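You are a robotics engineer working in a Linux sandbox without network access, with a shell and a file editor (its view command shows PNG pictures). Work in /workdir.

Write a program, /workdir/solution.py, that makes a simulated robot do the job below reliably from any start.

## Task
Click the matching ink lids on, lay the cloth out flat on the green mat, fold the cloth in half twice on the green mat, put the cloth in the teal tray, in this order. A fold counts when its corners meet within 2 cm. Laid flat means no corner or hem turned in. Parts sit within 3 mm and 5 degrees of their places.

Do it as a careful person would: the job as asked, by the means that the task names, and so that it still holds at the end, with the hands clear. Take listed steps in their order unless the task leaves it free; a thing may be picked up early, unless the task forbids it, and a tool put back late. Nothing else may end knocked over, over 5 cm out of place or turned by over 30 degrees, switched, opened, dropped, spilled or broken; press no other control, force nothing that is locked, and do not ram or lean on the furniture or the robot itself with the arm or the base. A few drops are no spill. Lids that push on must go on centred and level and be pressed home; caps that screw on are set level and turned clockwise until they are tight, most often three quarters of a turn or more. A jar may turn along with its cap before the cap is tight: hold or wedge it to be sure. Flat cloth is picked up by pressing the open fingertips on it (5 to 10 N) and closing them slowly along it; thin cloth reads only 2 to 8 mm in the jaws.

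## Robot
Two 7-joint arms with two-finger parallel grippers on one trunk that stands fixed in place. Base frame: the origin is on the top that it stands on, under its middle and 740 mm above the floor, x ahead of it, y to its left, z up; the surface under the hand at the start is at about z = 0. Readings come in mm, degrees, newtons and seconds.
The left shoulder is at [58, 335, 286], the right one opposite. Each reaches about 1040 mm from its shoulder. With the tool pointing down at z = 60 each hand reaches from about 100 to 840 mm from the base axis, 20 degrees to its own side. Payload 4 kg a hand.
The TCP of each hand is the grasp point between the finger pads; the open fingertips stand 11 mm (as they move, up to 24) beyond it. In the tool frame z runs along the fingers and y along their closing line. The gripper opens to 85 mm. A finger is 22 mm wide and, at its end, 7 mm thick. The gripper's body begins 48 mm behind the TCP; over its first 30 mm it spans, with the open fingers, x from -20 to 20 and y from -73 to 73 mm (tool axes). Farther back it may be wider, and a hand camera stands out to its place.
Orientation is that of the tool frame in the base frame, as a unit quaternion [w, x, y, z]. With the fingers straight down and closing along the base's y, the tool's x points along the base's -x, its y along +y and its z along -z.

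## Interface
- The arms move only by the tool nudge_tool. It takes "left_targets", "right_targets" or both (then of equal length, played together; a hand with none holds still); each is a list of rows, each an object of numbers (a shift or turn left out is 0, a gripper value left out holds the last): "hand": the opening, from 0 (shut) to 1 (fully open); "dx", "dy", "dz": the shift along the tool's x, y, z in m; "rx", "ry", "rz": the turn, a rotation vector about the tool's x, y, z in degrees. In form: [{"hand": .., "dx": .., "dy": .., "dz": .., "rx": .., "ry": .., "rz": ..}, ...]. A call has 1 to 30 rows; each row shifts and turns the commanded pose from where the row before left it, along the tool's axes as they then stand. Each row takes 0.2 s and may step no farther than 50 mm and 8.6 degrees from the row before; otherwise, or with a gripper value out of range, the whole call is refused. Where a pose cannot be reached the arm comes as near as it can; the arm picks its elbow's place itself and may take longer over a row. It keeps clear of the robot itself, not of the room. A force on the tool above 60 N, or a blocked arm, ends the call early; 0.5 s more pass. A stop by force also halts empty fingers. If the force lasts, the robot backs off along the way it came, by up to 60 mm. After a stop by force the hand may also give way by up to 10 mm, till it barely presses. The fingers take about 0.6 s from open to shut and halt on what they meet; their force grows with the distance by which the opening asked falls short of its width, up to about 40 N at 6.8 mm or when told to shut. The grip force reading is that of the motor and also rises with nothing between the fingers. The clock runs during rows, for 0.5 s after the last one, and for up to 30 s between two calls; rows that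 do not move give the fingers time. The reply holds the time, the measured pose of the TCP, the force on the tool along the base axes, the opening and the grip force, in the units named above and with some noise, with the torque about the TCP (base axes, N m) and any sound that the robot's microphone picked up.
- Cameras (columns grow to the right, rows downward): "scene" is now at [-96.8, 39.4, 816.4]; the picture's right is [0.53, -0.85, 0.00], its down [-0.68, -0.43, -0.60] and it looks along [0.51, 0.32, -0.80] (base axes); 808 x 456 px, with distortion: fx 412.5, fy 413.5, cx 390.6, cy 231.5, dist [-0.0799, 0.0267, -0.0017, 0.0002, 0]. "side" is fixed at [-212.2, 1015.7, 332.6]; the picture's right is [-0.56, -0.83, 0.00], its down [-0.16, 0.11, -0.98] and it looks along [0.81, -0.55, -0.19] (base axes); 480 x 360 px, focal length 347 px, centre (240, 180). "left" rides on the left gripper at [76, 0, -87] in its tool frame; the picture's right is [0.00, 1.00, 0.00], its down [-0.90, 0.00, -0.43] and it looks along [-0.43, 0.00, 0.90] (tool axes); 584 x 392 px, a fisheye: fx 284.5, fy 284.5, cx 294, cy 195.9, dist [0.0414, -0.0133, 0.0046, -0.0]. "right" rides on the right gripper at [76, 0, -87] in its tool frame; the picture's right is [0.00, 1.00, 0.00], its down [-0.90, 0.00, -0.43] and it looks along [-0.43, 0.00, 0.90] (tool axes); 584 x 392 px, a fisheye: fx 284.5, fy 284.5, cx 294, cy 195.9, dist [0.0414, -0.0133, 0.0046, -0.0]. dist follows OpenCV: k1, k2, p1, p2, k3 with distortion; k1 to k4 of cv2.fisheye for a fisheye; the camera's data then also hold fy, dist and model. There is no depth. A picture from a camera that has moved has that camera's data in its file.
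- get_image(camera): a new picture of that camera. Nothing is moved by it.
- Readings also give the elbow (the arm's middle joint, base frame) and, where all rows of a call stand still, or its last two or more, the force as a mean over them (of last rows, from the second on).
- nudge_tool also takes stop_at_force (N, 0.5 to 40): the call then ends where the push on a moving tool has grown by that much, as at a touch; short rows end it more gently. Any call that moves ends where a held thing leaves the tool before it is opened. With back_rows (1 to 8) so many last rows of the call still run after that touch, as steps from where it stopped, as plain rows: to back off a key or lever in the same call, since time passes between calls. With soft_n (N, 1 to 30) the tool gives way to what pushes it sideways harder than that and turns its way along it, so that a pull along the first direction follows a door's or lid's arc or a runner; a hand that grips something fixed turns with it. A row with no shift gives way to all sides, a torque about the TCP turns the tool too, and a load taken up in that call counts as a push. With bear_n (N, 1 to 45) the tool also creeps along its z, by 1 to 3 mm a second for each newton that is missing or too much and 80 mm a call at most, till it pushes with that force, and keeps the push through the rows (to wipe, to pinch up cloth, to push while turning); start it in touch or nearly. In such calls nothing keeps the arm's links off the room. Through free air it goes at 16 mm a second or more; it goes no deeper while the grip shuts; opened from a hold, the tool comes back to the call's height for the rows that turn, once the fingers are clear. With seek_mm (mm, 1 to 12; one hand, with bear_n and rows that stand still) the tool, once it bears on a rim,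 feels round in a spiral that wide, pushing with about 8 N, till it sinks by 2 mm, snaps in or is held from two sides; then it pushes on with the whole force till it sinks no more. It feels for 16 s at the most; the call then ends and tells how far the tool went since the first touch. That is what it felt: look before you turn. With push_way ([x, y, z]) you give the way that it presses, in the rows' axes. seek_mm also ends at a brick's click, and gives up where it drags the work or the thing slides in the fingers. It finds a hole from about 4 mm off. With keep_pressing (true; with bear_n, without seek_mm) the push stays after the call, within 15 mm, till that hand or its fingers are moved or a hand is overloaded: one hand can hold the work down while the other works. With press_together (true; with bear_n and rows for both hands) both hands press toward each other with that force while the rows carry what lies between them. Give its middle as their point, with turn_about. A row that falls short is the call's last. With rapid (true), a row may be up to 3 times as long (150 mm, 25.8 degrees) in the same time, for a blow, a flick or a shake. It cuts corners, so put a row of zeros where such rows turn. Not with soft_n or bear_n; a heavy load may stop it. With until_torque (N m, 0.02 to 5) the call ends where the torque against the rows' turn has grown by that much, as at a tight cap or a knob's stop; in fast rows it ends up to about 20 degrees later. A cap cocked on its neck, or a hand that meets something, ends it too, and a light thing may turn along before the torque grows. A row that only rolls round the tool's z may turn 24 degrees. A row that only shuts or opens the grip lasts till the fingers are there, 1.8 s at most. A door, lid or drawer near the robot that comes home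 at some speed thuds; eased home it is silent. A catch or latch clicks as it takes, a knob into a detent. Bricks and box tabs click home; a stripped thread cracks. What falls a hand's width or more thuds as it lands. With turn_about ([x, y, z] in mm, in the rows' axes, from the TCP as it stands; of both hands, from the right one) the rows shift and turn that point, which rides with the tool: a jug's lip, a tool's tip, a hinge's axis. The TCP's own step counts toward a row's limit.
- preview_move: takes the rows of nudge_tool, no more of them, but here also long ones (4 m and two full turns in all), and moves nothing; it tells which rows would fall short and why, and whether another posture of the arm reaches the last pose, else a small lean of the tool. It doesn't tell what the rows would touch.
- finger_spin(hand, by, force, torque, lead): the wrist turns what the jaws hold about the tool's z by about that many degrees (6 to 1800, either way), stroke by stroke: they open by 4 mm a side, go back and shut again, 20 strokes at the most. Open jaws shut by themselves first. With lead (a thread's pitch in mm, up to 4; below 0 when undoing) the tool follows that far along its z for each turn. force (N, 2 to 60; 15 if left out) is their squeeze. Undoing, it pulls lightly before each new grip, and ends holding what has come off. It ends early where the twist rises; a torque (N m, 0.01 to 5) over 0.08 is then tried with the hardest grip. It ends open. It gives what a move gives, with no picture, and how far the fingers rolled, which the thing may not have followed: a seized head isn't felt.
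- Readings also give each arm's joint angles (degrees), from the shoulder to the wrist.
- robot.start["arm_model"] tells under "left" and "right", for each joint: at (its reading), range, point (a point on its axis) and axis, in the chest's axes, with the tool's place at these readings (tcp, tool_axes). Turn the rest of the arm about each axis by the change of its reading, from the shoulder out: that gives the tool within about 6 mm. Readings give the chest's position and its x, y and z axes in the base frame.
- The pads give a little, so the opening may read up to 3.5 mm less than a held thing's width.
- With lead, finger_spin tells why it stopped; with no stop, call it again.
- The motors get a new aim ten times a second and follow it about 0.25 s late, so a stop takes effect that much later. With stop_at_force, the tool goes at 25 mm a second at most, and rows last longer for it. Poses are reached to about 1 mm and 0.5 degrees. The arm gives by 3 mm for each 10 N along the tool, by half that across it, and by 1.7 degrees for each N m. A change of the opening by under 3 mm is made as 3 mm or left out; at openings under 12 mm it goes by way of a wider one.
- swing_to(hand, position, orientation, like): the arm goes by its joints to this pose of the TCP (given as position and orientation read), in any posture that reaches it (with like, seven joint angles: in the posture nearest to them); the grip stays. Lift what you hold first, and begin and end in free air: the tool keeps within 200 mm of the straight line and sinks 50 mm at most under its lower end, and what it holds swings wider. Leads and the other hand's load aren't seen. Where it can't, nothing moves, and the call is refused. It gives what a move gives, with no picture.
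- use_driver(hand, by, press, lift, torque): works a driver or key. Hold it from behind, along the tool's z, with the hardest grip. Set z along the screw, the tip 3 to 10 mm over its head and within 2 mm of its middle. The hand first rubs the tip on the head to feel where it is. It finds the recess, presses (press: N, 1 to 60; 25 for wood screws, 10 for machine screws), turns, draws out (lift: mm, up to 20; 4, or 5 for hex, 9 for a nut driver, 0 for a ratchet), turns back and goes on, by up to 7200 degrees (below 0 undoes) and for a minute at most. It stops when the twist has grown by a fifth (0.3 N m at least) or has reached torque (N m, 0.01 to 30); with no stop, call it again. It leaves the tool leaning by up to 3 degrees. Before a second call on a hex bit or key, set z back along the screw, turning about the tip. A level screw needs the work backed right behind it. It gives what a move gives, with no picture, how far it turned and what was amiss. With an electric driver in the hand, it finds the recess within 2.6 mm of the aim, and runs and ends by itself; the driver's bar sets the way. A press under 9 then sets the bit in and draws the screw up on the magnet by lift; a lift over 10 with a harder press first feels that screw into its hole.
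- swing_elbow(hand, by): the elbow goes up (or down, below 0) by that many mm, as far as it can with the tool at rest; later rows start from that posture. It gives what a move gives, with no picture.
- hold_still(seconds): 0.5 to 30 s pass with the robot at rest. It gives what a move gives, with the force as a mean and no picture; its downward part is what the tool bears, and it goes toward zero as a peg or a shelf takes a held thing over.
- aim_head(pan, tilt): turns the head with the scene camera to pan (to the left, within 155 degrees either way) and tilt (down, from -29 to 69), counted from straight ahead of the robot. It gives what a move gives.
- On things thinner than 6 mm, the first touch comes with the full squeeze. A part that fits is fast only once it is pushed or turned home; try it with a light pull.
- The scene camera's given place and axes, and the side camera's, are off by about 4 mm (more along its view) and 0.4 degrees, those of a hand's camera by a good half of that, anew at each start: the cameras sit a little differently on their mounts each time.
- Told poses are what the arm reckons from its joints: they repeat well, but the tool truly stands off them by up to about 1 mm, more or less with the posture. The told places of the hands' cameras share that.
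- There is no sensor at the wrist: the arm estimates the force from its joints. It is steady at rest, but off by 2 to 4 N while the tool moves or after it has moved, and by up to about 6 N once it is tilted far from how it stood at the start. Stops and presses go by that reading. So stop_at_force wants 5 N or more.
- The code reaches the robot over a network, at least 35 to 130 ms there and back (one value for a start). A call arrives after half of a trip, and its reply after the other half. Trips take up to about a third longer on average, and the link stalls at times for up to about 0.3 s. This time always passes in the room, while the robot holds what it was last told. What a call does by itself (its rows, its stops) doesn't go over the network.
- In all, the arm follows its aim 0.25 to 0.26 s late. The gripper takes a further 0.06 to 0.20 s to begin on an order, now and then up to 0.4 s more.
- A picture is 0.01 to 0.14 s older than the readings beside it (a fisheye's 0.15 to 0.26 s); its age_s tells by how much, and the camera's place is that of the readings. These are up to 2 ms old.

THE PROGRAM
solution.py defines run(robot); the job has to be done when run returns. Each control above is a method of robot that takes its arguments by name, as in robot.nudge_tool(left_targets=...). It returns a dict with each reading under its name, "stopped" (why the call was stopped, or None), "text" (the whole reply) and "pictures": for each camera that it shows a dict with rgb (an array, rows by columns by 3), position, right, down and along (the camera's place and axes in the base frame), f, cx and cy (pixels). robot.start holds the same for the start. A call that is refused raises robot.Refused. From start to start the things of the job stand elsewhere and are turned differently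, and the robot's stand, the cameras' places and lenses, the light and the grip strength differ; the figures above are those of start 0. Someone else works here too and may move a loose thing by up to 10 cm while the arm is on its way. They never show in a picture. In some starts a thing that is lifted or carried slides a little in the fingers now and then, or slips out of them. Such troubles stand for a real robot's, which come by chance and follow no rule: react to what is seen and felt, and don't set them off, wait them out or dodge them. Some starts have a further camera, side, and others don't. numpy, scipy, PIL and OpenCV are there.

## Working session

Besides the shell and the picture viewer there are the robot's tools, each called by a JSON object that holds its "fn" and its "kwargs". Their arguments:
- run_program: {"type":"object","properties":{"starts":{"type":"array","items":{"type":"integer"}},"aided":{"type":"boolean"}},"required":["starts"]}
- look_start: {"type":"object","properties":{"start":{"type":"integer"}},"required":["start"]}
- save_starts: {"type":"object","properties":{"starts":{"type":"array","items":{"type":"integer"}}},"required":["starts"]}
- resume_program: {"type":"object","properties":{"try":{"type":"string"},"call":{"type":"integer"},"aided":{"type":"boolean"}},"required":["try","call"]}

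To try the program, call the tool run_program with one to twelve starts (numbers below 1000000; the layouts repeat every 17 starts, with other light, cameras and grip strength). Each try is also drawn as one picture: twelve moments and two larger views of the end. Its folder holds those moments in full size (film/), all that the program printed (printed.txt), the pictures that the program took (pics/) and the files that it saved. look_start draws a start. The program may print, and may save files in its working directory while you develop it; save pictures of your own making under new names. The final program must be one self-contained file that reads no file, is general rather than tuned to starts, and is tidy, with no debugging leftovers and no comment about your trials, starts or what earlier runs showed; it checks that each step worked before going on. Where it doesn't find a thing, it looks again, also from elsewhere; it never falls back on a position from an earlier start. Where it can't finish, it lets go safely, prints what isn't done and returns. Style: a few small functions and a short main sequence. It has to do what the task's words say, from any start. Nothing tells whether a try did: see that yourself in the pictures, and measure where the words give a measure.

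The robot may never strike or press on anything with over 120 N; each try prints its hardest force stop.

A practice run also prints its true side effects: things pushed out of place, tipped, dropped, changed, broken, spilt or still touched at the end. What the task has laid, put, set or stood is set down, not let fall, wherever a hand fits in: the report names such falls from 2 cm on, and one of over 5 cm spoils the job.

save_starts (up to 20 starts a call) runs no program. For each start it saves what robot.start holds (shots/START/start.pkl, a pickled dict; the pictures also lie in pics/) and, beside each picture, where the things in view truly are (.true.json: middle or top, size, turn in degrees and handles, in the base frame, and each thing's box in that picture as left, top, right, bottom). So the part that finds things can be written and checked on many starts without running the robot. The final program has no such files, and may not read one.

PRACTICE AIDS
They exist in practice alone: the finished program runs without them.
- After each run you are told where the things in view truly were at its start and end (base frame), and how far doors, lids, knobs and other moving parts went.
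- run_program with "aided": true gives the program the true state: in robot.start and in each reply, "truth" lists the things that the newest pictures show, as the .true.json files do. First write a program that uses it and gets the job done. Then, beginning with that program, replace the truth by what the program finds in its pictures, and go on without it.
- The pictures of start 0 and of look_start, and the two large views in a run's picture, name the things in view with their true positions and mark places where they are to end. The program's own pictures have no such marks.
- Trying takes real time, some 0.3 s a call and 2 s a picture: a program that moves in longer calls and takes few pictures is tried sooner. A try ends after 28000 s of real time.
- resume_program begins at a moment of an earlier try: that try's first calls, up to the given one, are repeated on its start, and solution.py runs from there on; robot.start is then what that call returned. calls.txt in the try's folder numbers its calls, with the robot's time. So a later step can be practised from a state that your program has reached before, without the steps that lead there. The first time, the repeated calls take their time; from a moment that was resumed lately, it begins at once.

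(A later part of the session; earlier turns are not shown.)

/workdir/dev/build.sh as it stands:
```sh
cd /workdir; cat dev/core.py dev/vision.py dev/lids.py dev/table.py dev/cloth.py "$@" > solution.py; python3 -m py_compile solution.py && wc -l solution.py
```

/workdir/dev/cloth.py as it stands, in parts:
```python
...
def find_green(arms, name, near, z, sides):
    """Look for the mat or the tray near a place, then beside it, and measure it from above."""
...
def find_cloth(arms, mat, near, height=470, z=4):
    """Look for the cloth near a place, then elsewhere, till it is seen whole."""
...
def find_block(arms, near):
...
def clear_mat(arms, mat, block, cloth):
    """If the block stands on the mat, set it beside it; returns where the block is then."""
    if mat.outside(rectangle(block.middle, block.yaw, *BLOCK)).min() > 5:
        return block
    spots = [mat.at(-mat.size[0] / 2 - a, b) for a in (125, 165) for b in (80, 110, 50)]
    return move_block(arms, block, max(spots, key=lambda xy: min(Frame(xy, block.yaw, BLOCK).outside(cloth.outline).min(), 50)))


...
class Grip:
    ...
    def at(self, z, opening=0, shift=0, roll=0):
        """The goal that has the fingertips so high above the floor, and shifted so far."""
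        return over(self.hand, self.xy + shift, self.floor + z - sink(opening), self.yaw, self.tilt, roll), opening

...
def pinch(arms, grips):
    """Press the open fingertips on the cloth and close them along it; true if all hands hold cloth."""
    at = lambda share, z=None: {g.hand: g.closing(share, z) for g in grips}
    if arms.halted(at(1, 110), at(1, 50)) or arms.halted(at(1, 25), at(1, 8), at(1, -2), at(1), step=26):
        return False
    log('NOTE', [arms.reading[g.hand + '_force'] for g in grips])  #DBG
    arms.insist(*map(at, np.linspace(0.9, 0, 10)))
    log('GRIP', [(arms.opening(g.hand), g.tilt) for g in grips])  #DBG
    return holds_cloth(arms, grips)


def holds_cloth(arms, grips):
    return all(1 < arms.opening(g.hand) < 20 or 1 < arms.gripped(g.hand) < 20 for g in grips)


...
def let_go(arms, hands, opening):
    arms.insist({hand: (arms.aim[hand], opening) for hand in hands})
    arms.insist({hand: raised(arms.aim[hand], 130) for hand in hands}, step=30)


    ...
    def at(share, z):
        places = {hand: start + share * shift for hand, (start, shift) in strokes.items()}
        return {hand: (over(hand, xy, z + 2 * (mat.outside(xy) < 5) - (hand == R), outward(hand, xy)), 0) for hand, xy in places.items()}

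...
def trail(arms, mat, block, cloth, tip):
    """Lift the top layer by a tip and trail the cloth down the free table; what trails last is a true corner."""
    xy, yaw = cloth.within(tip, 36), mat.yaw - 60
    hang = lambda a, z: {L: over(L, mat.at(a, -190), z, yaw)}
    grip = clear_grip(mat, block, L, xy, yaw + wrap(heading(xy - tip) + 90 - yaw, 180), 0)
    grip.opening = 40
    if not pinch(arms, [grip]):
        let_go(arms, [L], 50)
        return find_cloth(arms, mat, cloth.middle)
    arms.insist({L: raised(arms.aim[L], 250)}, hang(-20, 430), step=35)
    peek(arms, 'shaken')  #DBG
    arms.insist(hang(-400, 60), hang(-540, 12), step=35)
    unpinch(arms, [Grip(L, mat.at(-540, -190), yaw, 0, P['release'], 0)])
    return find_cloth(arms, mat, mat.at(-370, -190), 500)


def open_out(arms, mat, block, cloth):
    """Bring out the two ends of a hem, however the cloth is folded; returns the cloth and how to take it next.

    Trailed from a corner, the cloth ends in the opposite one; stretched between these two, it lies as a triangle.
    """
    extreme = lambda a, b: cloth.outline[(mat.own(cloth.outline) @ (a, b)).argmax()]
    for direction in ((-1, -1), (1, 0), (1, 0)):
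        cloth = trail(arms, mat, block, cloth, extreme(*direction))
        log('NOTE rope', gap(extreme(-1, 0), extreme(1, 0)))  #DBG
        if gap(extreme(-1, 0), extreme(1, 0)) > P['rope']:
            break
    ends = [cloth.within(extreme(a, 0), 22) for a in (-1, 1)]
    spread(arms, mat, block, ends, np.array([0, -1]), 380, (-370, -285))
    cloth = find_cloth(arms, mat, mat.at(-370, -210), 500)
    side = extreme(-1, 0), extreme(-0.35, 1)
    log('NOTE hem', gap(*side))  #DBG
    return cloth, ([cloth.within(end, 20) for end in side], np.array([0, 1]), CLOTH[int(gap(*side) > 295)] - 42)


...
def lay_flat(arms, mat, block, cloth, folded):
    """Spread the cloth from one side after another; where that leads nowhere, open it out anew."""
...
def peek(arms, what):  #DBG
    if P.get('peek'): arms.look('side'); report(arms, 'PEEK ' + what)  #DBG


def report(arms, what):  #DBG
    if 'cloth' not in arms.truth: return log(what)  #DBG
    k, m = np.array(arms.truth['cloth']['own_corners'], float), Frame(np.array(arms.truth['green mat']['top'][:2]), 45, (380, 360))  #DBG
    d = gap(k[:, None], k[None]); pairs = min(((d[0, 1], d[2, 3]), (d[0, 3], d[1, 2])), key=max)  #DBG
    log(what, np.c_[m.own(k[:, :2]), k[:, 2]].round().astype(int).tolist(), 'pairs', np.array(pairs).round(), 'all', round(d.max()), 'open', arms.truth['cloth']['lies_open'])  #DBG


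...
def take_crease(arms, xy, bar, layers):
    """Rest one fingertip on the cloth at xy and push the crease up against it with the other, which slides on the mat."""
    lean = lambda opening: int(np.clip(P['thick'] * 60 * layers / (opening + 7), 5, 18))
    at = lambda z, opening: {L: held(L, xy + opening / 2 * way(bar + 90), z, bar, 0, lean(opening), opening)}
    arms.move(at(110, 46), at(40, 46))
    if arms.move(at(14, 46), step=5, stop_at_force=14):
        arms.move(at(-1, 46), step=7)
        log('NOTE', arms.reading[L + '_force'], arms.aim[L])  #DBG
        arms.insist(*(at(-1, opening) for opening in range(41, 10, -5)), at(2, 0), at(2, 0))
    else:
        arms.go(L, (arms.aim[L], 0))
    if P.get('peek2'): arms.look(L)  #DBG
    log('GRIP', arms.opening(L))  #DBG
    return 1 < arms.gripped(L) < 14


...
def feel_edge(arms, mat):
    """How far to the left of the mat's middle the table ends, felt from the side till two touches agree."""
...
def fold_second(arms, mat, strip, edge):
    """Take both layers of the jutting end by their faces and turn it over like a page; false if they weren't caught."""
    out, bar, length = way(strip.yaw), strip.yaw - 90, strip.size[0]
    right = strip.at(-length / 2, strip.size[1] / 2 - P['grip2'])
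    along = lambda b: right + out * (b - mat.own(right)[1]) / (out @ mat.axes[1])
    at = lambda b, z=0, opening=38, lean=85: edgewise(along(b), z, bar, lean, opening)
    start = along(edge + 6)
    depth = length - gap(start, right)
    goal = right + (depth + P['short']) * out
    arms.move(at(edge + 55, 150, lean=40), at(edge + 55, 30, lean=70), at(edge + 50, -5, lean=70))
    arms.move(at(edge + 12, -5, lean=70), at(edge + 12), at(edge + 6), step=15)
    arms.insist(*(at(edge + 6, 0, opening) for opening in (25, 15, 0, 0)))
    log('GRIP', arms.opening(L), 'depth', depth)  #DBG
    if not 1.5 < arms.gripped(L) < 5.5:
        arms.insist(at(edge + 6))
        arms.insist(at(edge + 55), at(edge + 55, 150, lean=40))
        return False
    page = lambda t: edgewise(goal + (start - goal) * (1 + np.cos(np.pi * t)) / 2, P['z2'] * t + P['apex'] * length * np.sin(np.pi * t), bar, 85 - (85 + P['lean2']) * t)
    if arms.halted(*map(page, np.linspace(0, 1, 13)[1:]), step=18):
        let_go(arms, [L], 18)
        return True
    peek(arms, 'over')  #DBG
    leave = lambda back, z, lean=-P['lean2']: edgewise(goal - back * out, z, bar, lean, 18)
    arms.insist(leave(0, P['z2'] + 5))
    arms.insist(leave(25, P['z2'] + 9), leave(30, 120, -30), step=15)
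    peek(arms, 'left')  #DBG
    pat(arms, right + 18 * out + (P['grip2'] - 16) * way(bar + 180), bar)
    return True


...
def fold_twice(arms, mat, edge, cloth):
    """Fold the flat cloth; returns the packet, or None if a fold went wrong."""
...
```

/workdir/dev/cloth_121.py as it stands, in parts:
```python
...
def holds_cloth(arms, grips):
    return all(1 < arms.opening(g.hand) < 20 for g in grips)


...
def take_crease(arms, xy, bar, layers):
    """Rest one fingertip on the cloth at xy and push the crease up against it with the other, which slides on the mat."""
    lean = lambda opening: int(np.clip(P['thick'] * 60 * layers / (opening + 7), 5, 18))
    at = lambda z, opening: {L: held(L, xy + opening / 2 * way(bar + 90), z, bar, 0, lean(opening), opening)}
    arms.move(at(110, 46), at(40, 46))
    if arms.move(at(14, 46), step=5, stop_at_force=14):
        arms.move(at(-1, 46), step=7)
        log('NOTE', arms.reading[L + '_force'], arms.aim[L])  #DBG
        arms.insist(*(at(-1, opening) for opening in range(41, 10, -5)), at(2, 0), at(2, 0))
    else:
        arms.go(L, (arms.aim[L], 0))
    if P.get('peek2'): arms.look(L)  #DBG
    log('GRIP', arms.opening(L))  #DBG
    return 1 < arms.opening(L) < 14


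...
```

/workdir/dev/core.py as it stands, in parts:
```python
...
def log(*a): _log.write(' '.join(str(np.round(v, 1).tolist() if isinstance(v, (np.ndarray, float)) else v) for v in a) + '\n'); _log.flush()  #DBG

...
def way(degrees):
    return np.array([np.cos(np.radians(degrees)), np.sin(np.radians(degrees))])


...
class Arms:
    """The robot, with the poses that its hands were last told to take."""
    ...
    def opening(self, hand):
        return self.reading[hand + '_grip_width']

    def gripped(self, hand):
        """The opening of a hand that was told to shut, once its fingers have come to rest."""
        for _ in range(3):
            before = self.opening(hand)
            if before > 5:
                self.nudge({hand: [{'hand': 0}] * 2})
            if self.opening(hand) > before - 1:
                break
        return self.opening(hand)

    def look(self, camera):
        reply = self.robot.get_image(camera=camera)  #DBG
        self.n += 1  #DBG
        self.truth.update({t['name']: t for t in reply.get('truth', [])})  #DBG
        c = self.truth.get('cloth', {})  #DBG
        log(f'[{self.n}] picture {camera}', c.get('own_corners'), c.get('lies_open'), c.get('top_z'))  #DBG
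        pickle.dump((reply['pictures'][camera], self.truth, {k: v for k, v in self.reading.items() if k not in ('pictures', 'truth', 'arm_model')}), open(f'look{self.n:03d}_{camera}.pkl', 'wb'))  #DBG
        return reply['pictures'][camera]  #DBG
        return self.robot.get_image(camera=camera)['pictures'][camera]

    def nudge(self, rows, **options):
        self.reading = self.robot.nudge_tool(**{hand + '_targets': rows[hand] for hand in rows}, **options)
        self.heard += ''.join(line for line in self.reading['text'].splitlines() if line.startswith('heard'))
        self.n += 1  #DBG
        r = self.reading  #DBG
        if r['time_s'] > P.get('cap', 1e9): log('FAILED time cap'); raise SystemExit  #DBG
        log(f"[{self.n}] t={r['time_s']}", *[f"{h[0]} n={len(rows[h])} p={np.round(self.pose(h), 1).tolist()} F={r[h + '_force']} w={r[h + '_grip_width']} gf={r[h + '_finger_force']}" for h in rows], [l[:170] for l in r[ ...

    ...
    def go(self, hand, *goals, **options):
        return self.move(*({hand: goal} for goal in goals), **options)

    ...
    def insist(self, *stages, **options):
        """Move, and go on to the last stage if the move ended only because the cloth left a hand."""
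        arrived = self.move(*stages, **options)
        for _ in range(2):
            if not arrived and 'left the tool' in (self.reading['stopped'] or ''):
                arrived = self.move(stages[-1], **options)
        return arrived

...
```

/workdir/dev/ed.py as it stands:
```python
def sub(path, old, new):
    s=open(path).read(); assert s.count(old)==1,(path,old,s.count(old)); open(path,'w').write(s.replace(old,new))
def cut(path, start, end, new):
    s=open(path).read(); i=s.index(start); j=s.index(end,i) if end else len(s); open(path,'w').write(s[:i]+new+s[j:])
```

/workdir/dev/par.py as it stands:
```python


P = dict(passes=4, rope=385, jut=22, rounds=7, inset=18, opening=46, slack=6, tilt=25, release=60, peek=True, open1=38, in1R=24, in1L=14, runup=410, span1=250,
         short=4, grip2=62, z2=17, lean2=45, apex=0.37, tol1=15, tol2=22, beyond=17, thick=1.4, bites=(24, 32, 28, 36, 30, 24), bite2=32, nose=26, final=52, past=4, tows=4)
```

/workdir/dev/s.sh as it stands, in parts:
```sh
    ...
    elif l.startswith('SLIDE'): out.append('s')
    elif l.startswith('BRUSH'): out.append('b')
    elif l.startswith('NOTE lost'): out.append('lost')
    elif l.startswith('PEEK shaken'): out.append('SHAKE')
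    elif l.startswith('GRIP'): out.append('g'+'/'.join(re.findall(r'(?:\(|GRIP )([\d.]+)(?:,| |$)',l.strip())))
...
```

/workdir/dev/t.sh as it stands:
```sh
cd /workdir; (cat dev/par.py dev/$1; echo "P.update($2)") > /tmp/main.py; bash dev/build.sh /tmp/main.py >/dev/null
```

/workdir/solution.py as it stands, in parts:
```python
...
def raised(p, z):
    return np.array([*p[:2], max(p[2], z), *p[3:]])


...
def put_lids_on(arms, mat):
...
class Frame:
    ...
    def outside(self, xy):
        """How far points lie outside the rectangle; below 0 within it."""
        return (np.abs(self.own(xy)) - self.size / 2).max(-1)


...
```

```bash
cd /workdir; cat > /tmp/e.py <<'EOF'
exec(open('dev/ed.py').read())
C='dev/cloth.py'
cut('dev/core.py','    def gripped(','    def look(self','''    def squeeze(self, *hands):
        """Shut the fingers and wait till they have come to rest."""
        for _ in range(4):
            before = {hand: self.opening(hand) for hand in hands}
            self.nudge({hand: [{'hand': 0}] * 2 for hand in hands})
            if all(self.opening(hand) > before[hand] - 2 and self.reading[hand + '_finger_force'] > 20 for hand in hands):
                return

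''')
sub(C,"return all(1 < arms.opening(g.hand) < 20 or 1 < arms.gripped(g.hand) < 20 for g in grips)","return all(1 < arms.opening(g.hand) < 20 for g in grips)")
sub(C,"    arms.insist(*map(at, np.linspace(0.9, 0, 10)))\n","    arms.insist(*map(at, np.linspace(0.9, 0.2, 8)))\n    arms.squeeze(*at(0))\n")
sub(C,"    return 1 < arms.gripped(L) < 14","    return 1 < arms.opening(L) < 14")
sub(C,"at(2, 0), at(2, 0))\n    else:\n        arms.go(L, (arms.aim[L], 0))\n    if P.get('peek2'): arms.look(L)  #DBG\n","at(2, 0))\n    arms.squeeze(L)\n")
sub(C,"for opening in (25, 15, 0, 0)))\n","for opening in (25, 15, 0)))\n    arms.squeeze(L)\n")
sub(C,"    if not 1.5 < arms.gripped(L) < 5.5:","    if not 1.5 < arms.opening(L) < 5.5:")
cut(C,"    if not pinch(arms, [grip]):","    peek(arms, 'shaken')",'''    if not (pinch(arms, [grip]) and arms.insist({L: raised(arms.aim[L], 150)}, step=25) and holds_cloth(arms, [grip])):
        let_go(arms, [L], 50)
        return find_cloth(arms, mat, cloth.middle)
    arms.insist({L: raised(arms.aim[L], 250)}, hang(-20, 430), step=35)
''')
cut(C,"    for direction in ((-1, -1), (1, 0), (1, 0)):","        log('NOTE rope'",'''    for _ in range(5):
        cloth = trail(arms, mat, block, cloth, extreme(-1, -1) if mat.outside(cloth.middle) < 0 else extreme(1, 0))
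''')
sub('dev/par.py','rope=385','rope=375')
EOF
python3 /tmp/e.py; cat > dev/m4.py <<'EOF'


# ---------------------------------------------------------------- the job

def run(robot):
    arms = Arms(robot)
    try:
        mat = find_green(arms, 'mat', way(45) * 850, 2, (300, 460))
        ink = put_lids_on(arms, mat)
        log('STAGE LIDS', arms.reading['time_s'])
        edge = feel_edge(arms, mat)
        home = find_block(arms, ink.middle)
        cloth = find_cloth(arms, mat, mat.at(-300, -130), 430, 8)
        block = clear_mat(arms, mat, home, cloth)
        for done in range(4):
            cloth = lay_flat(arms, mat, block, cloth, done > 0)
            report(arms, 'STAGE FLAT')
            packet = fold_twice(arms, mat, edge, cloth)
            log('STAGE GOOD' if packet else 'STAGE REJECTED')
            if packet and done:
                break
            cloth = find_cloth(arms, mat, mat.middle)
    except Trouble as t:
        log('FAILED', t, arms.reading['time_s'])
EOF
sed -i "s/    elif l.startswith('BRUSH')/    elif l.startswith('NOTE rope') or l.startswith('NOTE hem'): out.append(l.split()[1]+l.split()[2][:3])\n    elif l.startswith('BRUSH')/; s/out.append('SHAKE')/out.append('TR')/" dev/s.sh; bash dev/t.sh m4.py "cap=760"; python3 -c "import ast;ast.parse(open('solution.py').read())"; grep -n "def pinch" -A12 solution.py
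```

```text
824:def pinch(arms, grips):
825-    """Press the open fingertips on the cloth and close them along it; true if all hands hold cloth."""
826-    at = lambda share, z=None: {g.hand: g.closing(share, z) for g in grips}
827-    if arms.halted(at(1, 110), at(1, 50)) or arms.halted(at(1, 25), at(1, 8), at(1, -2), at(1), step=26):
828-        return False
829-    log('NOTE', [arms.reading[g.hand + '_force'] for g in grips])  #DBG
830-    arms.insist(*map(at, np.linspace(0.9, 0.2, 8)))
831-    arms.squeeze(*at(0))
832-    log('GRIP', [(arms.opening(g.hand), g.tilt) for g in grips])  #DBG
833-    return holds_cloth(arms, grips)
834-
835-
836-def holds_cloth(arms, grips):
```

{"fn": "run_program", "kwargs": {"starts": [0,1,2,4,5,6,8,9,10,11,12,13], "aided": true}}

```text
start 0: the program ran to its end; ended at 760 s after 370 calls; force stops 0; side effects: none; picture: runs/123_start0/film.png
truly, at the start (base frame, mm): ink pad block middle [408.0, 327.0, 13.0], turned -143.0 degrees; red ink pad lid middle [235.0, 298.0, 8.0], turned -52.0 degrees; green ink pad lid middle [386.0, 438.0, 8.0], turned -139.0 degrees; blue ink pad lid middle [290.0, 369.0, 8.0], turned 104.0 degrees; cloth middle [532.0, 186.0, 18.0], its own corners [[568.0, 146.0, 3.0], [477.0, 78.0, 9.0], [415.0, 255.0, 1.0], [614.0, 254.0, 40.0]], 28% lying open; green mat top [677.0, 500.0, 2.0], turned -135.0 degrees; cloth tray top [847.0, 781.0, 4.0], turned -138.0 degrees
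truly, at the end (base frame, mm): ink pad block middle [409.0, 328.0, 13.0], turned -143.0 degrees; red ink pad lid middle [460.0, 366.0, 25.0], turned -53.0 degrees; green ink pad lid middle [409.0, 328.0, 25.0], turned -143.0 degrees; blue ink pad lid middle [358.0, 289.0, 25.0], turned 127.0 degrees; cloth middle [602.0, 564.0, 6.0], its own corners [[399.0, 538.0, 3.0], [633.0, 533.0, 7.0], [747.0, 633.0, 12.0], [610.0, 753.0, 3.0]], 71% lying open; green mat top [677.0, 500.0, 2.0], turned -135.0 degrees; cloth tray top [847.0, 781.0, 4.0], turned -138.0 degrees; teal tray middle [847.0, 781.0, 13.0], turned -138.0 degrees

start 1: the program ran to its end; ended at 761 s after 329 calls; force stops 0; side effects: stamp cloth is still touched; picture: runs/123_start1/film.png
truly, at the start (base frame, mm): ink pad block middle [363.0, 317.0, 13.0], turned 52.0 degrees; red ink pad lid middle [507.0, 352.0, 8.0], turned 130.0 degrees; green ink pad lid middle [449.0, 441.0, 9.0], turned -60.0 degrees; blue ink pad lid middle [233.0, 311.0, 8.0], turned -33.0 degrees; cloth middle [550.0, 144.0, 18.0], its own corners [[617.0, 91.0, 1.0], [548.0, 20.0, 1.0], [426.0, 128.0, 15.0], [573.0, 268.0, 2.0]], 36% lying open; green mat top [677.0, 500.0, 2.0], turned -135.0 degrees; cloth tray top [901.0, 737.0, 4.0], turned -135.0 degrees
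truly, at the end (base frame, mm): ink pad block middle [364.0, 319.0, 13.0], turned 50.0 degrees; red ink pad lid middle [323.0, 269.0, 25.0], turned 139.0 degrees; green ink pad lid middle [364.0, 319.0, 25.0], turned -40.0 degrees; blue ink pad lid middle [405.0, 368.0, 25.0], turned 50.0 degrees; cloth middle [431.0, 82.0, 4.0], its own corners [[520.0, 208.0, 14.0], [367.0, 86.0, 1.0], [494.0, 112.0, 6.0], [517.0, -36.0, 1.0]], 48% lying open; green mat top [677.0, 500.0, 2.0], turned -135.0 degrees; cloth tray top [901.0, 737.0, 4.0], turned -135.0 degrees

start 2: the program ran to its end; ended at 95 s after 66 calls; force stops 0; side effects: none; picture: runs/123_start2/film.png
truly, at the start (base frame, mm): ink pad block middle [448.0, 412.0, 14.0], turned -151.0 degrees; red ink pad lid middle [294.0, 367.0, 8.0], turned -138.0 degrees; green ink pad lid middle [371.0, 479.0, 8.0], turned 5.0 degrees; blue ink pad lid middle [190.0, 344.0, 8.0], turned -15.0 degrees; cloth middle [503.0, 239.0, 19.0], its own corners [[552.0, 176.0, 1.0], [464.0, 150.0, 3.0], [380.0, 269.0, 22.0], [561.0, 263.0, 3.0]], 23% lying open; green mat top [641.0, 535.0, 2.0], turned -135.0 degrees; cloth tray top [830.0, 792.0, 4.0], turned -133.0 degrees
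truly, at the end (base frame, mm): ink pad block middle [447.0, 416.0, 14.0], turned -150.0 degrees; red ink pad lid middle [502.0, 448.0, 28.0], turned -151.0 degrees; green ink pad lid middle [447.0, 416.0, 27.0], turned 30.0 degrees; blue ink pad lid middle [391.0, 384.0, 26.0], turned 29.0 degrees; cloth middle [503.0, 239.0, 19.0], its own corners [[552.0, 176.0, 1.0], [464.0, 150.0, 3.0], [380.0, 269.0, 22.0], [561.0, 263.0, 3.0]], 23% lying open; green mat top [641.0, 535.0, 2.0], turned -135.0 degrees; cloth tray top [830.0, 792.0, 4.0], turned -133.0 degrees; teal tray middle [830.0, 792.0, 13.0], turned -133.0 degrees

start 4: the program ran to its end; ended at 760 s after 381 calls; force stops 0; side effects: none; picture: runs/123_start4/film.png
truly, at the start (base frame, mm): ink pad block middle [404.0, 295.0, 13.0], turned -137.0 degrees; red ink pad lid middle [287.0, 338.0, 8.0], turned 115.0 degrees; green ink pad lid middle [426.0, 419.0, 8.0], turned -146.0 degrees; blue ink pad lid middle [328.0, 399.0, 8.0], turned 117.0 degrees; cloth middle [553.0, 163.0, 17.0], its own corners [[583.0, 116.0, 3.0], [492.0, 55.0, 20.0], [439.0, 244.0, 17.0], [622.0, 190.0, 38.0]], 26% lying open; green mat top [677.0, 500.0, 2.0], turned -135.0 degrees; cloth tray top [878.0, 755.0, 4.0], turned -138.0 degrees
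truly, at the end (base frame, mm): ink pad block middle [404.0, 296.0, 13.0], turned -137.0 degrees; red ink pad lid middle [450.0, 340.0, 25.0], turned 133.0 degrees; green ink pad lid middle [404.0, 296.0, 25.0], turned -136.0 degrees; blue ink pad lid middle [357.0, 253.0, 25.0], turned 134.0 degrees; cloth middle [690.0, 528.0, 10.0], its own corners [[719.0, 432.0, 6.0], [711.0, 434.0, 7.0], [658.0, 437.0, 16.0], [631.0, 464.0, 22.0]], 28% lying open; green mat top [677.0, 500.0, 2.0], turned -135.0 degrees; cloth tray top [878.0, 755.0, 4.0], turned -138.0 degrees; teal tray middle [878.0, 755.0, 13.0], turned -138.0 degrees

start 5: the program ran to its end; ended at 761 s after 373 calls; force stops 0; side effects: stamp cloth is still touched; picture: runs/123_start5/film.png
truly, at the start (base frame, mm): ink pad block middle [419.0, 309.0, 13.0], turned -136.0 degrees; red ink pad lid middle [306.0, 335.0, 8.0], turned 18.0 degrees; green ink pad lid middle [405.0, 440.0, 8.0], turned -148.0 degrees; blue ink pad lid middle [335.0, 404.0, 8.0], turned 142.0 degrees; cloth middle [570.0, 156.0, 17.0], its own corners [[628.0, 110.0, 1.0], [542.0, 54.0, 1.0], [456.0, 177.0, 9.0], [624.0, 246.0, 3.0]], 33% lying open; green mat top [677.0, 500.0, 2.0], turned -135.0 degrees; cloth tray top [885.0, 737.0, 4.0], turned -135.0 degrees
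truly, at the end (base frame, mm): ink pad block middle [414.0, 312.0, 13.0], turned -136.0 degrees; red ink pad lid middle [460.0, 356.0, 25.0], turned 44.0 degrees; green ink pad lid middle [414.0, 312.0, 25.0], turned -136.0 degrees; blue ink pad lid middle [368.0, 268.0, 25.0], turned 135.0 degrees; cloth middle [713.0, 381.0, 9.0], its own corners [[908.0, 472.0, 6.0], [654.0, 435.0, 15.0], [599.0, 305.0, 6.0], [619.0, 401.0, 10.0]], 40% lying open; green mat top [677.0, 500.0, 2.0], turned -135.0 degrees; cloth tray top [885.0, 737.0, 4.0], turned -135.0 degrees

start 6: the program ran to its end; ended at 764 s after 381 calls; force stops 0; side effects: stamp cloth is still touched; picture: runs/123_start6/film.png
truly, at the start (base frame, mm): ink pad block middle [422.0, 308.0, 13.0], turned -132.0 degrees; red ink pad lid middle [294.0, 296.0, 8.0], turned -1.0 degrees; green ink pad lid middle [398.0, 469.0, 8.0], turned -170.0 degrees; blue ink pad lid middle [345.0, 378.0, 8.0], turned -127.0 degrees; cloth middle [510.0, 174.0, 19.0], its own corners [[578.0, 130.0, 1.0], [493.0, 73.0, 1.0], [384.0, 180.0, 1.0], [574.0, 274.0, 2.0]], 32% lying open; green mat top [677.0, 500.0, 2.0], turned -135.0 degrees; cloth tray top [897.0, 734.0, 4.0], turned -132.0 degrees
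truly, at the end (base frame, mm): ink pad block middle [414.0, 308.0, 13.0], turned -131.0 degrees; red ink pad lid middle [456.0, 356.0, 25.0], turned 48.0 degrees; green ink pad lid middle [414.0, 308.0, 25.0], turned -130.0 degrees; blue ink pad lid middle [371.0, 260.0, 25.0], turned -41.0 degrees; cloth middle [517.0, 78.0, 7.0], its own corners [[380.0, 32.0, 5.0], [429.0, 70.0, 11.0], [586.0, 247.0, 4.0], [579.0, 46.0, 1.0]], 52% lying open; green mat top [677.0, 500.0, 2.0], turned -135.0 degrees; cloth tray top [897.0, 734.0, 4.0], turned -132.0 degrees

start 8: the program ran to its end; ended at 761 s after 394 calls; force stops 0; side effects: none; picture: runs/123_start8/film.png
truly, at the start (base frame, mm): ink pad block middle [417.0, 302.0, 13.0], turned -133.0 degrees; red ink pad lid middle [298.0, 323.0, 8.0], turned 101.0 degrees; green ink pad lid middle [417.0, 412.0, 8.0], turned 107.0 degrees; blue ink pad lid middle [339.0, 392.0, 8.0], turned -154.0 degrees; cloth middle [592.0, 162.0, 18.0], its own corners [[632.0, 98.0, 1.0], [537.0, 74.0, 1.0], [471.0, 209.0, 1.0], [685.0, 295.0, 20.0]], 32% lying open; green mat top [677.0, 500.0, 2.0], turned -135.0 degrees; cloth tray top [893.0, 745.0, 4.0], turned -135.0 degrees
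truly, at the end (base frame, mm): ink pad block middle [414.0, 303.0, 13.0], turned -134.0 degrees; red ink pad lid middle [458.0, 349.0, 25.0], turned 135.0 degrees; green ink pad lid middle [414.0, 303.0, 25.0], turned 46.0 degrees; blue ink pad lid middle [369.0, 257.0, 25.0], turned -134.0 degrees; cloth middle [544.0, 83.0, 8.0], its own corners [[673.0, 199.0, 1.0], [509.0, 212.0, 1.0], [409.0, 25.0, 11.0], [623.0, 45.0, 11.0]], 51% lying open; green mat top [677.0, 500.0, 2.0], turned -135.0 degrees; cloth tray top [893.0, 745.0, 4.0], turned -135.0 degrees

start 9: the program ran to its end; ended at 85 s after 66 calls; force stops 0; side effects: none; picture: runs/123_start9/film.png
truly, at the start (base frame, mm): ink pad block middle [502.0, 384.0, 14.0], turned -114.0 degrees; red ink pad lid middle [327.0, 316.0, 8.0], turned -136.0 degrees; green ink pad lid middle [408.0, 451.0, 8.0], turned 137.0 degrees; blue ink pad lid middle [285.0, 251.0, 8.0], turned -65.0 degrees; cloth middle [538.0, 204.0, 19.0], its own corners [[587.0, 141.0, 1.0], [499.0, 115.0, 3.0], [416.0, 234.0, 22.0], [596.0, 227.0, 3.0]], 23% lying open; green mat top [677.0, 500.0, 2.0], turned -135.0 degrees; cloth tray top [885.0, 737.0, 4.0], turned -135.0 degrees
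truly, at the end (base frame, mm): ink pad block middle [502.0, 383.0, 14.0], turned -113.0 degrees; red ink pad lid middle [527.0, 442.0, 28.0], turned -113.0 degrees; green ink pad lid middle [502.0, 383.0, 27.0], turned 157.0 degrees; blue ink pad lid middle [477.0, 324.0, 26.0], turned -23.0 degrees; cloth middle [538.0, 204.0, 19.0], its own corners [[587.0, 141.0, 1.0], [499.0, 115.0, 3.0], [416.0, 234.0, 22.0], [596.0, 227.0, 3.0]], 23% lying open; green mat top [677.0, 500.0, 2.0], turned -135.0 degrees; cloth tray top [885.0, 737.0, 4.0], turned -135.0 degrees; teal tray middle [885.0, 737.0, 13.0], turned -135.0 degrees

start 10: the program ran to its end; ended at 761 s after 375 calls; force stops 0; side effects: stamp cloth is still touched; picture: runs/123_start10/film.png
truly, at the start (base frame, mm): ink pad block middle [513.0, 379.0, 14.0], turned -152.0 degrees; red ink pad lid middle [368.0, 305.0, 8.0], turned -86.0 degrees; green ink pad lid middle [391.0, 399.0, 8.0], turned -25.0 degrees; blue ink pad lid middle [271.0, 349.0, 8.0], turned 145.0 degrees; cloth middle [538.0, 204.0, 19.0], its own corners [[587.0, 141.0, 1.0], [499.0, 115.0, 3.0], [416.0, 234.0, 22.0], [596.0, 227.0, 3.0]], 23% lying open; green mat top [677.0, 500.0, 2.0], turned -135.0 degrees; cloth tray top [885.0, 737.0, 4.0], turned -135.0 degrees
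truly, at the end (base frame, mm): ink pad block middle [401.0, 336.0, 13.0], turned -153.0 degrees; red ink pad lid middle [458.0, 365.0, 25.0], turned -63.0 degrees; green ink pad lid middle [401.0, 336.0, 25.0], turned 28.0 degrees; blue ink pad lid middle [344.0, 307.0, 25.0], turned 118.0 degrees; cloth middle [666.0, 301.0, 14.0], its own corners [[703.0, 405.0, 3.0], [626.0, 381.0, 3.0], [527.0, 308.0, 7.0], [628.0, 260.0, 42.0]], 31% lying open; green mat top [677.0, 500.0, 2.0], turned -135.0 degrees; cloth tray top [885.0, 737.0, 4.0], turned -135.0 degrees; teal tray middle [885.0, 737.0, 13.0], turned -135.0 degrees

start 11: the program ran to its end; ended at 761 s after 344 calls; force stops 1, the hardest at 60 N; side effects: stamp cloth is still touched; picture: runs/123_start11/film.png
truly, at the start (base frame, mm): ink pad block middle [373.0, 261.0, 13.0], turned -135.0 degrees; red ink pad lid middle [254.0, 317.0, 8.0], turned 170.0 degrees; green ink pad lid middle [352.0, 401.0, 8.0], turned -54.0 degrees; blue ink pad lid middle [328.0, 337.0, 8.0], turned -130.0 degrees; cloth middle [542.0, 132.0, 21.0], its own corners [[608.0, 92.0, 3.0], [525.0, 32.0, 1.0], [418.0, 123.0, 15.0], [590.0, 238.0, 2.0]], 28% lying open; green mat top [641.0, 464.0, 2.0], turned -135.0 degrees; cloth tray top [840.0, 727.0, 4.0], turned -136.0 degrees
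truly, at the end (base frame, mm): ink pad block middle [374.0, 262.0, 13.0], turned -135.0 degrees; red ink pad lid middle [419.0, 307.0, 25.0], turned -134.0 degrees; green ink pad lid middle [374.0, 262.0, 25.0], turned -45.0 degrees; blue ink pad lid middle [328.0, 217.0, 25.0], turned -135.0 degrees; cloth middle [508.0, 75.0, 8.0], its own corners [[587.0, 147.0, 0.0], [572.0, 159.0, 1.0], [340.0, 13.0, 5.0], [503.0, 69.0, 24.0]], 35% lying open; green mat top [641.0, 464.0, 2.0], turned -135.0 degrees; cloth tray top [840.0, 727.0, 4.0], turned -136.0 degrees; letter u block middle [283.0, -7.0, -233.0], turned -133.0 degrees

start 12: the program ran to its end; ended at 761 s after 359 calls; force stops 0; side effects: stamp cloth is still touched; picture: runs/123_start12/film.png
truly, at the start (base frame, mm): ink pad block middle [397.0, 331.0, 13.0], turned -140.0 degrees; red ink pad lid middle [277.0, 320.0, 8.0], turned -37.0 degrees; green ink pad lid middle [404.0, 449.0, 8.0], turned 46.0 degrees; blue ink pad lid middle [323.0, 391.0, 8.0], turned -116.0 degrees; cloth middle [539.0, 164.0, 16.0], its own corners [[584.0, 116.0, 1.0], [505.0, 39.0, 1.0], [447.0, 204.0, 1.0], [661.0, 251.0, 7.0]], 35% lying open; green mat top [677.0, 500.0, 2.0], turned -135.0 degrees; cloth tray top [879.0, 748.0, 4.0], turned -132.0 degrees
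truly, at the end (base frame, mm): ink pad block middle [394.0, 342.0, 13.0], turned -141.0 degrees; red ink pad lid middle [443.0, 382.0, 25.0], turned 39.0 degrees; green ink pad lid middle [394.0, 342.0, 25.0], turned 39.0 degrees; blue ink pad lid middle [344.0, 302.0, 25.0], turned -140.0 degrees; cloth middle [517.0, 105.0, 10.0], its own corners [[446.0, 81.0, 1.0], [584.0, 237.0, 8.0], [552.0, 58.0, 4.0], [413.0, -41.0, 12.0]], 44% lying open; green mat top [677.0, 500.0, 2.0], turned -135.0 degrees; cloth tray top [879.0, 748.0, 4.0], turned -132.0 degrees

start 13: the program ran to its end; ended at 767 s after 362 calls; force stops 0; side effects: stamp cloth is still touched; picture: runs/123_start13/film.png
truly, at the start (base frame, mm): ink pad block middle [385.0, 306.0, 13.0], turned -141.0 degrees; red ink pad lid middle [287.0, 339.0, 8.0], turned -144.0 degrees; green ink pad lid middle [400.0, 450.0, 8.0], turned -148.0 degrees; blue ink pad lid middle [337.0, 394.0, 8.0], turned 126.0 degrees; cloth middle [538.0, 204.0, 19.0], its own corners [[587.0, 141.0, 1.0], [499.0, 115.0, 3.0], [416.0, 234.0, 22.0], [596.0, 227.0, 3.0]], 23% lying open; green mat top [677.0, 500.0, 2.0], turned -135.0 degrees; cloth tray top [885.0, 737.0, 4.0], turned -135.0 degrees
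truly, at the end (base frame, mm): ink pad block middle [381.0, 308.0, 13.0], turned -141.0 degrees; red ink pad lid middle [431.0, 348.0, 25.0], turned -142.0 degrees; green ink pad lid middle [381.0, 308.0, 25.0], turned -141.0 degrees; blue ink pad lid middle [332.0, 268.0, 25.0], turned 129.0 degrees; cloth middle [532.0, 80.0, 9.0], its own corners [[494.0, 88.0, 1.0], [667.0, 201.0, 17.0], [532.0, 105.0, 3.0], [448.0, 13.0, 5.0]], 49% lying open; green mat top [677.0, 500.0, 2.0], turned -135.0 degrees; cloth tray top [885.0, 737.0, 4.0], turned -135.0 degrees
```

```bash
cd /workdir; bash dev/s.sh 123; for s in 2 9; do tail -22 runs/123_start$s/log.txt | cut -c1-200; done
```

```text
== runs/123_start0

  LIDS(79) P[-1,0] g4.8/5.2 P[0,-1] g2.2/1.9 s s 
  FLAT(257) g3.3/3.0 V6/5/0 STRIP(293 [4, 6]) jut-291.5@178.5 g3.0 STRIP(318 [4, 7]) jut35.0@90.7 g0.0 STRIP(337 [5, 8]) jut34.7@91.5 g0.0 STRIP(353 [6, 9]) jut34.3@91.1 g0.0 STRIP(372 [7, 9]) jut33.3@91.0 g0.0 STRIP(388 [5, 7]) jut36.1@91.7 g1.1 REJECTED(408) g2.2 TR rope368 g2.2 TR rope216 g3.7 TR rope220 g1.5 TR rope359 g3.0 TR rope308 g6.7/5.2 hem243 P[0,1] ![333] P[0,-1] g0.0/0.0 P[0,-1] g3.7/3.3 s P[0,1] FAILED time cap
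== runs/123_start1

  LIDS(90) P[-1,0] g9.7/8.7 P[0,1] g2.8/2.3 s s s s 
  FLAT(320) g1.6/2.3 V14/5/0 STRIP(349 [4, 12]) jut-310.3@181.3 g6.0 STRIP(375 [4, 19]) jut24.9@88.2 g2.8 PACKET(399 17) bey[4.1, 2.7] V9/9/0 GOOD(399) g2.1 TR rope262 g3.9 TR rope283 g5.3 TR rope256 g3.9 TR rope221 g6.4 TR rope314 g7.6/7.1 hem243 P[0,1] g8.1/8.7 ![305] P[-1,0] g3.9/12.0 FAILED time cap
== runs/123_start2

  LIDS(85) FAILED the edge of the table cannot be felt 94.6
== runs/123_start4

  LIDS(77) P[-1,0] g16.3/4.1 P[0,-1] g3.1/5.5 s s s 
  FLAT(254) g3.6/3.6 V10/7/0 STRIP(291 [7, 4]) jut-295.3@179.5 g2.9 STRIP(313 [6, 15]) jut40.2@87.8 g1.7 STRIP(333 [10, 18]) jut30.0@84.0 g2.4 STRIP(356 [9, 18]) jut41.0@90.7 g2.4 STRIP(378 [18, 18]) jut25.7@84.5 g2.4 STRIP(395 [19, 25]) jut31.1@89.2 g1.9 PACKET(424 17) bey[1.8, 0.1] V8/5/1202 REJECTED(424) g4.3 TR rope378 g4.8/4.3 hem243 P[0,1] ![274] P[-1,0] g6.0/2.9 P[0,1] g5.3/2.4 s 
  FLAT(677) g3.1/3.1 V10/6/0 STRIP(715 [6, 10]) jut-304.9@179.8 g2.4 STRIP(737 [8, 15]) jut24.0@92.3 g2.4 FAILED time cap
== runs/123_start5

  LIDS(77) P[-1,0] g7.9/5.6 P[0,1] g4.0/5.9 lost P[0,-1] g5.6/5.9 s s s 
  FLAT(294) g2.6/3.6 V4/6/0 STRIP(330 [7, 5]) jut-290.9@180.3 g2.6 STRIP(354 [5, 10]) jut29.9@90.0 g2.3 PACKET(378 7) bey[0.8, 0.0] V5/6/0 GOOD(378) g5.3 TR rope361 g2.6 TR rope340 g2.3 TR rope362 g1.3 TR rope347 g2.6 TR rope363 g6.3/2.6 hem246 P[0,1] ![305] P[0,-1] g3.3/3.3 P[0,-1] g2.3/4.3 P[0,1] g4.0/5.6 lost FAILED time cap
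== runs/123_start6
T:the blue lid or pad is no longer where it was 
  LIDS(98) P[-1,0] g6.7/5.2 P[0,1] g1.5/3.0 s s 
  FLAT(254) g4.1/4.1 V6/10/0 STRIP(288 [4, 7]) jut-290.1@180.1 g3.0 STRIP(314 [3, 4]) jut19.7@92.0 g2.2 PACKET(338 31) bey[0.2, 15.0] V7/14/25 GOOD(338) g6.3 TR rope278 g1.9 TR rope236 g3.0 TR rope324 g3.3 TR rope358 g3.7 TR rope310 g4.8/1.9 hem30. P[0,1] ![301] P[1,0] g4.1/7.8 P[-1,0] ![325] P[-1,0] ![332] g5.9 TR rope210 g3.3 TR rope261 g5.5 TR FAILED time cap
== runs/123_start8
T:the hand was stopped near the green lid or pad 
  LIDS(94) P[-1,0] g6.2/3.9 P[0,1] g2.7/3.1 s s s s s 
  FLAT(308) g3.5/2.7 V3/3/0 STRIP(342 [5, 7]) jut-296.6@179.7 g1.2 STRIP(361 [5, 4]) jut-298.9@180.7 g2.7 STRIP(386 [9, 23]) jut24.4@90.0 g2.3 PACKET(409 28) bey[6.1, 3.7] V7/10/1174 REJECTED(409) g4.3 TR rope334 g5.1 TR rope332 g3.1 TR rope341 g1.2 rope333 g2.3 TR rope357 g3.5/3.1 hem246 P[0,1] ![325] P[0,1] ![332] P[-1,0] ![337] P[0,1] ![343] g2.7 TR rope279 g6.2 TR rope289 g7.4 TR FAILED time cap
== runs/123_start9

  LIDS(77) FAILED the edge of the table cannot be felt 85.3
== runs/123_start10

  LIDS(92) P[-1,0] g11.2/7.7 P[0,1] g17.2/2.4 s s s s 
  FLAT(314) g2.7/3.2 V4/4/0 STRIP(349 [7, 9]) jut-296.4@179.8 g2.7 STRIP(374 [6, 22]) jut25.1@89.1 g14.5 STRIP(389 [6, 24]) jut27.4@90.0 g3.2 PACKET(414 21) bey[12.4, 4.8] V11/8/0 GOOD(414) g5.3 TR rope320 g7.1 TR rope336 g11.2 TR rope286 g4.4 TR rope302 g5.3 TR rope348 g7.1/3.6 hem274 P[0,1] ![337] P[1,0] g3.2/4.1 P[0,-1] g3.2/3.2 FAILED time cap
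== runs/123_start11

  LIDS(80) P[-1,0] g7.2/2.9 lost P[-1,0] g4.9/4.0 P[0,-1] ![107] g3.6/3.2 s s 
  FLAT(269) g4.0/4.0 V5/4/0 STRIP(306 [8, 7]) jut-302.0@181.2 g3.6 STRIP(334 [6, 19]) jut31.8@90.0 g3.2 PACKET(359 87) bey[35.8, 36.6] V45/45/1053 REJECTED(359) g4.0 TR rope276 g2.3 TR rope314 g2.9 TR rope260 g6.8 TR rope311 g5.2 TR rope294 g50.8/8.5 hem164 P[0,1] g10.8/6.5 P[0,-1] g2.0 TR rope374 g3.2 TR rope304 FAILED time cap
== runs/123_start12

  LIDS(96) P[0,-1] g6.7/2.3 P[0,1] g5.7/4.4 s s s s 
  FLAT(283) g2.3/4.0 V112/29/403 BAD STRIP(317 [42, 202]) REJECTED(317) g0.0 rope278 g3.1 rope291 g0.0 rope285 g0.8 rope276 g0.0 rope283 g8.0/4.4 hem144 P[0,1] g4.8/5.2 lost P[1,0] g8.0/3.1 P[0,1] g3.1/8.8 P[0,-1] g3.1/2.1 s s s s b s g3.1 TR rope353 FAILED time cap
== runs/123_start13

  LIDS(77) P[-1,0] g9.6/4.8 P[-1,0] g9.9/3.2 P[0,1] g10.4/8.0 s s s s b b s P[0,-1] g6.4/8.8 s s s 
  FLAT(456) g3.5/2.9 V6/4/0 STRIP(494 [3, 5]) jut-297.0@179.2 g0.0 STRIP(510 [2, 6]) jut-302.7@180.5 g0.0 STRIP(525 [3, 6]) jut-304.1@181.3 g0.3 STRIP(543 [3, 6]) jut-306.9@182.0 g2.9 STRIP(569 [11, 36]) jut28.5@90.0 g2.9 PACKET(597 59) bey[26.2, 5.9] V28/28/979 REJECTED(597) g7.2 TR rope264 g6.7 TR rope334 g4.5 TR rope324 g3.2 TR FAILED time cap
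[52] t=71.2 l n=1 p=[195.4, 343.6, 25.7, -15.4, -23.0, -0.5] F=[-2.2, -1.7, 2.3] w=39.1 gf=44.0 
   hollow 3.3772454
[53] t=73.5 l n=8 p=[357.7, 371.5, 70.5, 30.0, -23.2, -0.4] F=[-0.8, -0.4, -0.2] w=39.1 gf=44.7 
[54] t=74.3 l n=1 p=[357.7, 371.5, 70.4, 29.7, -23.1, -0.3] F=[-1.1, -0.4, -0.5] w=39.1 gf=44.5 
[55] picture left [[552.0, 176.0, 1.0], [464.0, 150.0, 3.0], [380.0, 269.0, 22.0], [561.0, 263.0, 3.0]] 0.2 52.0
   fit blue [391.2, 383.9, 29.2] [0.91, 0.99, 1.0]
[56] t=76.0 l n=4 p=[396.1, 386.1, 55.3, 29.0, -23.1, -0.3] F=[-1.8, -2.5, 1.6] w=39.1 gf=44.6 
[57] t=78.4 l n=8 p=[396.6, 386.4, 44.5, 29.0, -23.1, -0.3] F=[-2.0, -2.9, 1.9] w=39.1 gf=44.7 ["stopped in row 8 (left hand): the force on the tool changed by as much as was asked; the commanded pose
   resync left [0.3, -0.4, 2.4, -0.1, -0.1, -0.3]
[58] t=80.6 l n=8 p=[396.5, 386.4, 43.2, 29.0, -22.9, -0.4] F=[-5.5, -3.6, 20.4] w=39.1 gf=44.8 ['heard: snap']
[59] t=81.4 l n=1 p=[396.4, 386.3, 43.3, 29.0, -22.5, -0.4] F=[-3.6, -3.8, 6.3] w=39.1 gf=44.0 
[60] t=82.8 l n=1 p=[396.4, 386.3, 43.3, 29.0, -22.5, -0.4] F=[-1.5, -3.4, -0.4] w=54.1 gf=0.1 
[61] t=83.8 l n=2 p=[396.8, 387.4, 97.6, 29.0, -22.8, -0.3] F=[-1.8, -1.2, -0.5] w=54.1 gf=0.1 
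[62] t=85.5 l n=5 p=[452.6, 421.3, 280.8, 19.6, -0.5, -0.0] F=[-1.3, -3.9, 0.6] w=54.1 gf=0.1 
[63] picture scene [[552.0, 176.0, 1.0], [464.0, 150.0, 3.0], [380.0, 269.0, 22.0], [561.0, 263.0, 3.0]] 0.2 52.0
   ink ([[510.0, 459.0], [453.0, 428.0], [397.0, 394.0]], {'blue': [773.0, 738.0]})
STAGE LIDS 85.5
[64] t=89.8 l n=13 p=[434.3, 736.4, 46.5, 59.2, 3.6, -75.2] F=[-0.7, -1.5, -1.6] w=38.1 gf=0.1 
[65] t=92.3 l n=7 p=[432.5, 736.6, -2.0, 59.6, 0.8, -84.9] F=[0.0, -1.0, -0.5] w=38.1 gf=0.0 
   resync left [1.3, -0.5, -4.0, -0.3, -0.5, 0.3]
[66] t=94.6 l n=8 p=[460.8, 708.0, 179.5, 53.0, 12.9, -31.0] F=[-0.5, -2.8, -0.3] w=38.1 gf=0.0 
FAILED the edge of the table cannot be felt 94.6
[52] t=63.1 l n=1 p=[286.2, 251.7, 25.6, 25.0, -2.9, -0.3] F=[-1.0, -1.0, 0.3] w=38.7 gf=33.9 
   hollow 0.76768863
[53] t=65.3 l n=8 p=[461.8, 288.2, 70.8, 63.3, -2.8, -0.0] F=[-0.4, 0.2, 1.3] w=38.7 gf=33.9 
[54] t=66.0 l n=1 p=[461.7, 288.3, 70.8, 63.2, -2.8, -0.2] F=[0.1, 0.6, 1.3] w=38.7 gf=33.9 
[55] picture left [[587.0, 141.0, 1.0], [499.0, 115.0, 3.0], [416.0, 234.0, 22.0], [596.0, 227.0, 3.0]] 0.2 52.0
   fit blue [475.4, 325.1, 66.6] [0.95, 1.0, 1.0]
[56] t=67.5 l n=4 p=[476.8, 325.7, 55.9, 66.4, -3.2, -0.1] F=[-0.6, -0.3, 0.3] w=38.7 gf=33.3 
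[57] t=69.9 l n=8 p=[477.1, 325.4, 44.5, 66.3, -3.2, -0.1] F=[-0.6, -1.7, 1.1] w=38.7 gf=33.2 ["stopped in row 8 (left hand): the force on the tool changed by as much as was asked; the commanded pose 
   resync left [1.3, -0.4, 4.9, -0.3, -0.2, -0.1]
[58] t=72.0 l n=8 p=[477.0, 325.5, 42.8, 66.3, -2.9, -0.4] F=[-6.0, -0.9, 20.0] w=38.7 gf=34.1 ['heard: snap']
[59] t=72.8 l n=1 p=[476.8, 325.2, 42.8, 66.5, -2.6, -0.5] F=[-3.8, -2.0, 8.9] w=38.7 gf=33.7 
[60] t=74.4 l n=1 p=[476.7, 325.3, 42.8, 66.3, -2.6, -0.6] F=[-1.1, -0.8, -0.6] w=54.0 gf=0.1 
[61] t=75.3 l n=2 p=[477.3, 326.3, 97.5, 66.4, -3.0, -0.4] F=[0.0, -1.5, -0.6] w=54.0 gf=0.1 
[62] t=77.4 l n=7 p=[452.1, 421.8, 280.9, 20.0, -0.6, -0.2] F=[0.0, -1.5, 0.4] w=54.0 gf=0.0 
[63] picture scene [[587.0, 141.0, 1.0], [499.0, 115.0, 3.0], [416.0, 234.0, 22.0], [596.0, 227.0, 3.0]] 0.2 52.0
   ink ([[542.0, 451.0], [519.0, 390.0], [489.0, 329.0]], {})
STAGE LIDS 77.4
[64] t=80.7 l n=12 p=[469.3, 703.1, 46.4, 59.6, 3.4, -75.1] F=[3.2, -0.4, 0.5] w=38.1 gf=0.0 
[65] t=83.2 l n=7 p=[468.1, 702.0, -3.8, 59.8, 0.8, -84.9] F=[1.2, -1.3, 0.0] w=38.1 gf=0.0 
   resync left [-1.1, -0.1, -5.8, -0.1, -0.5, 0.3]
[66] t=85.3 l n=8 p=[499.4, 673.1, 180.4, 52.7, 12.6, -30.7] F=[-0.1, -1.0, -1.7] w=38.1 gf=0.1 
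FAILED the edge of the table cannot be felt 85.3
```

```bash
cd /workdir; python3 dev/stage.py 123 180 'STAGE FLAT' 'STAGE GOOD|STAGE REJ' 1,4,6,8,10,11,13,12 190 1
```

```text
(no output)
```

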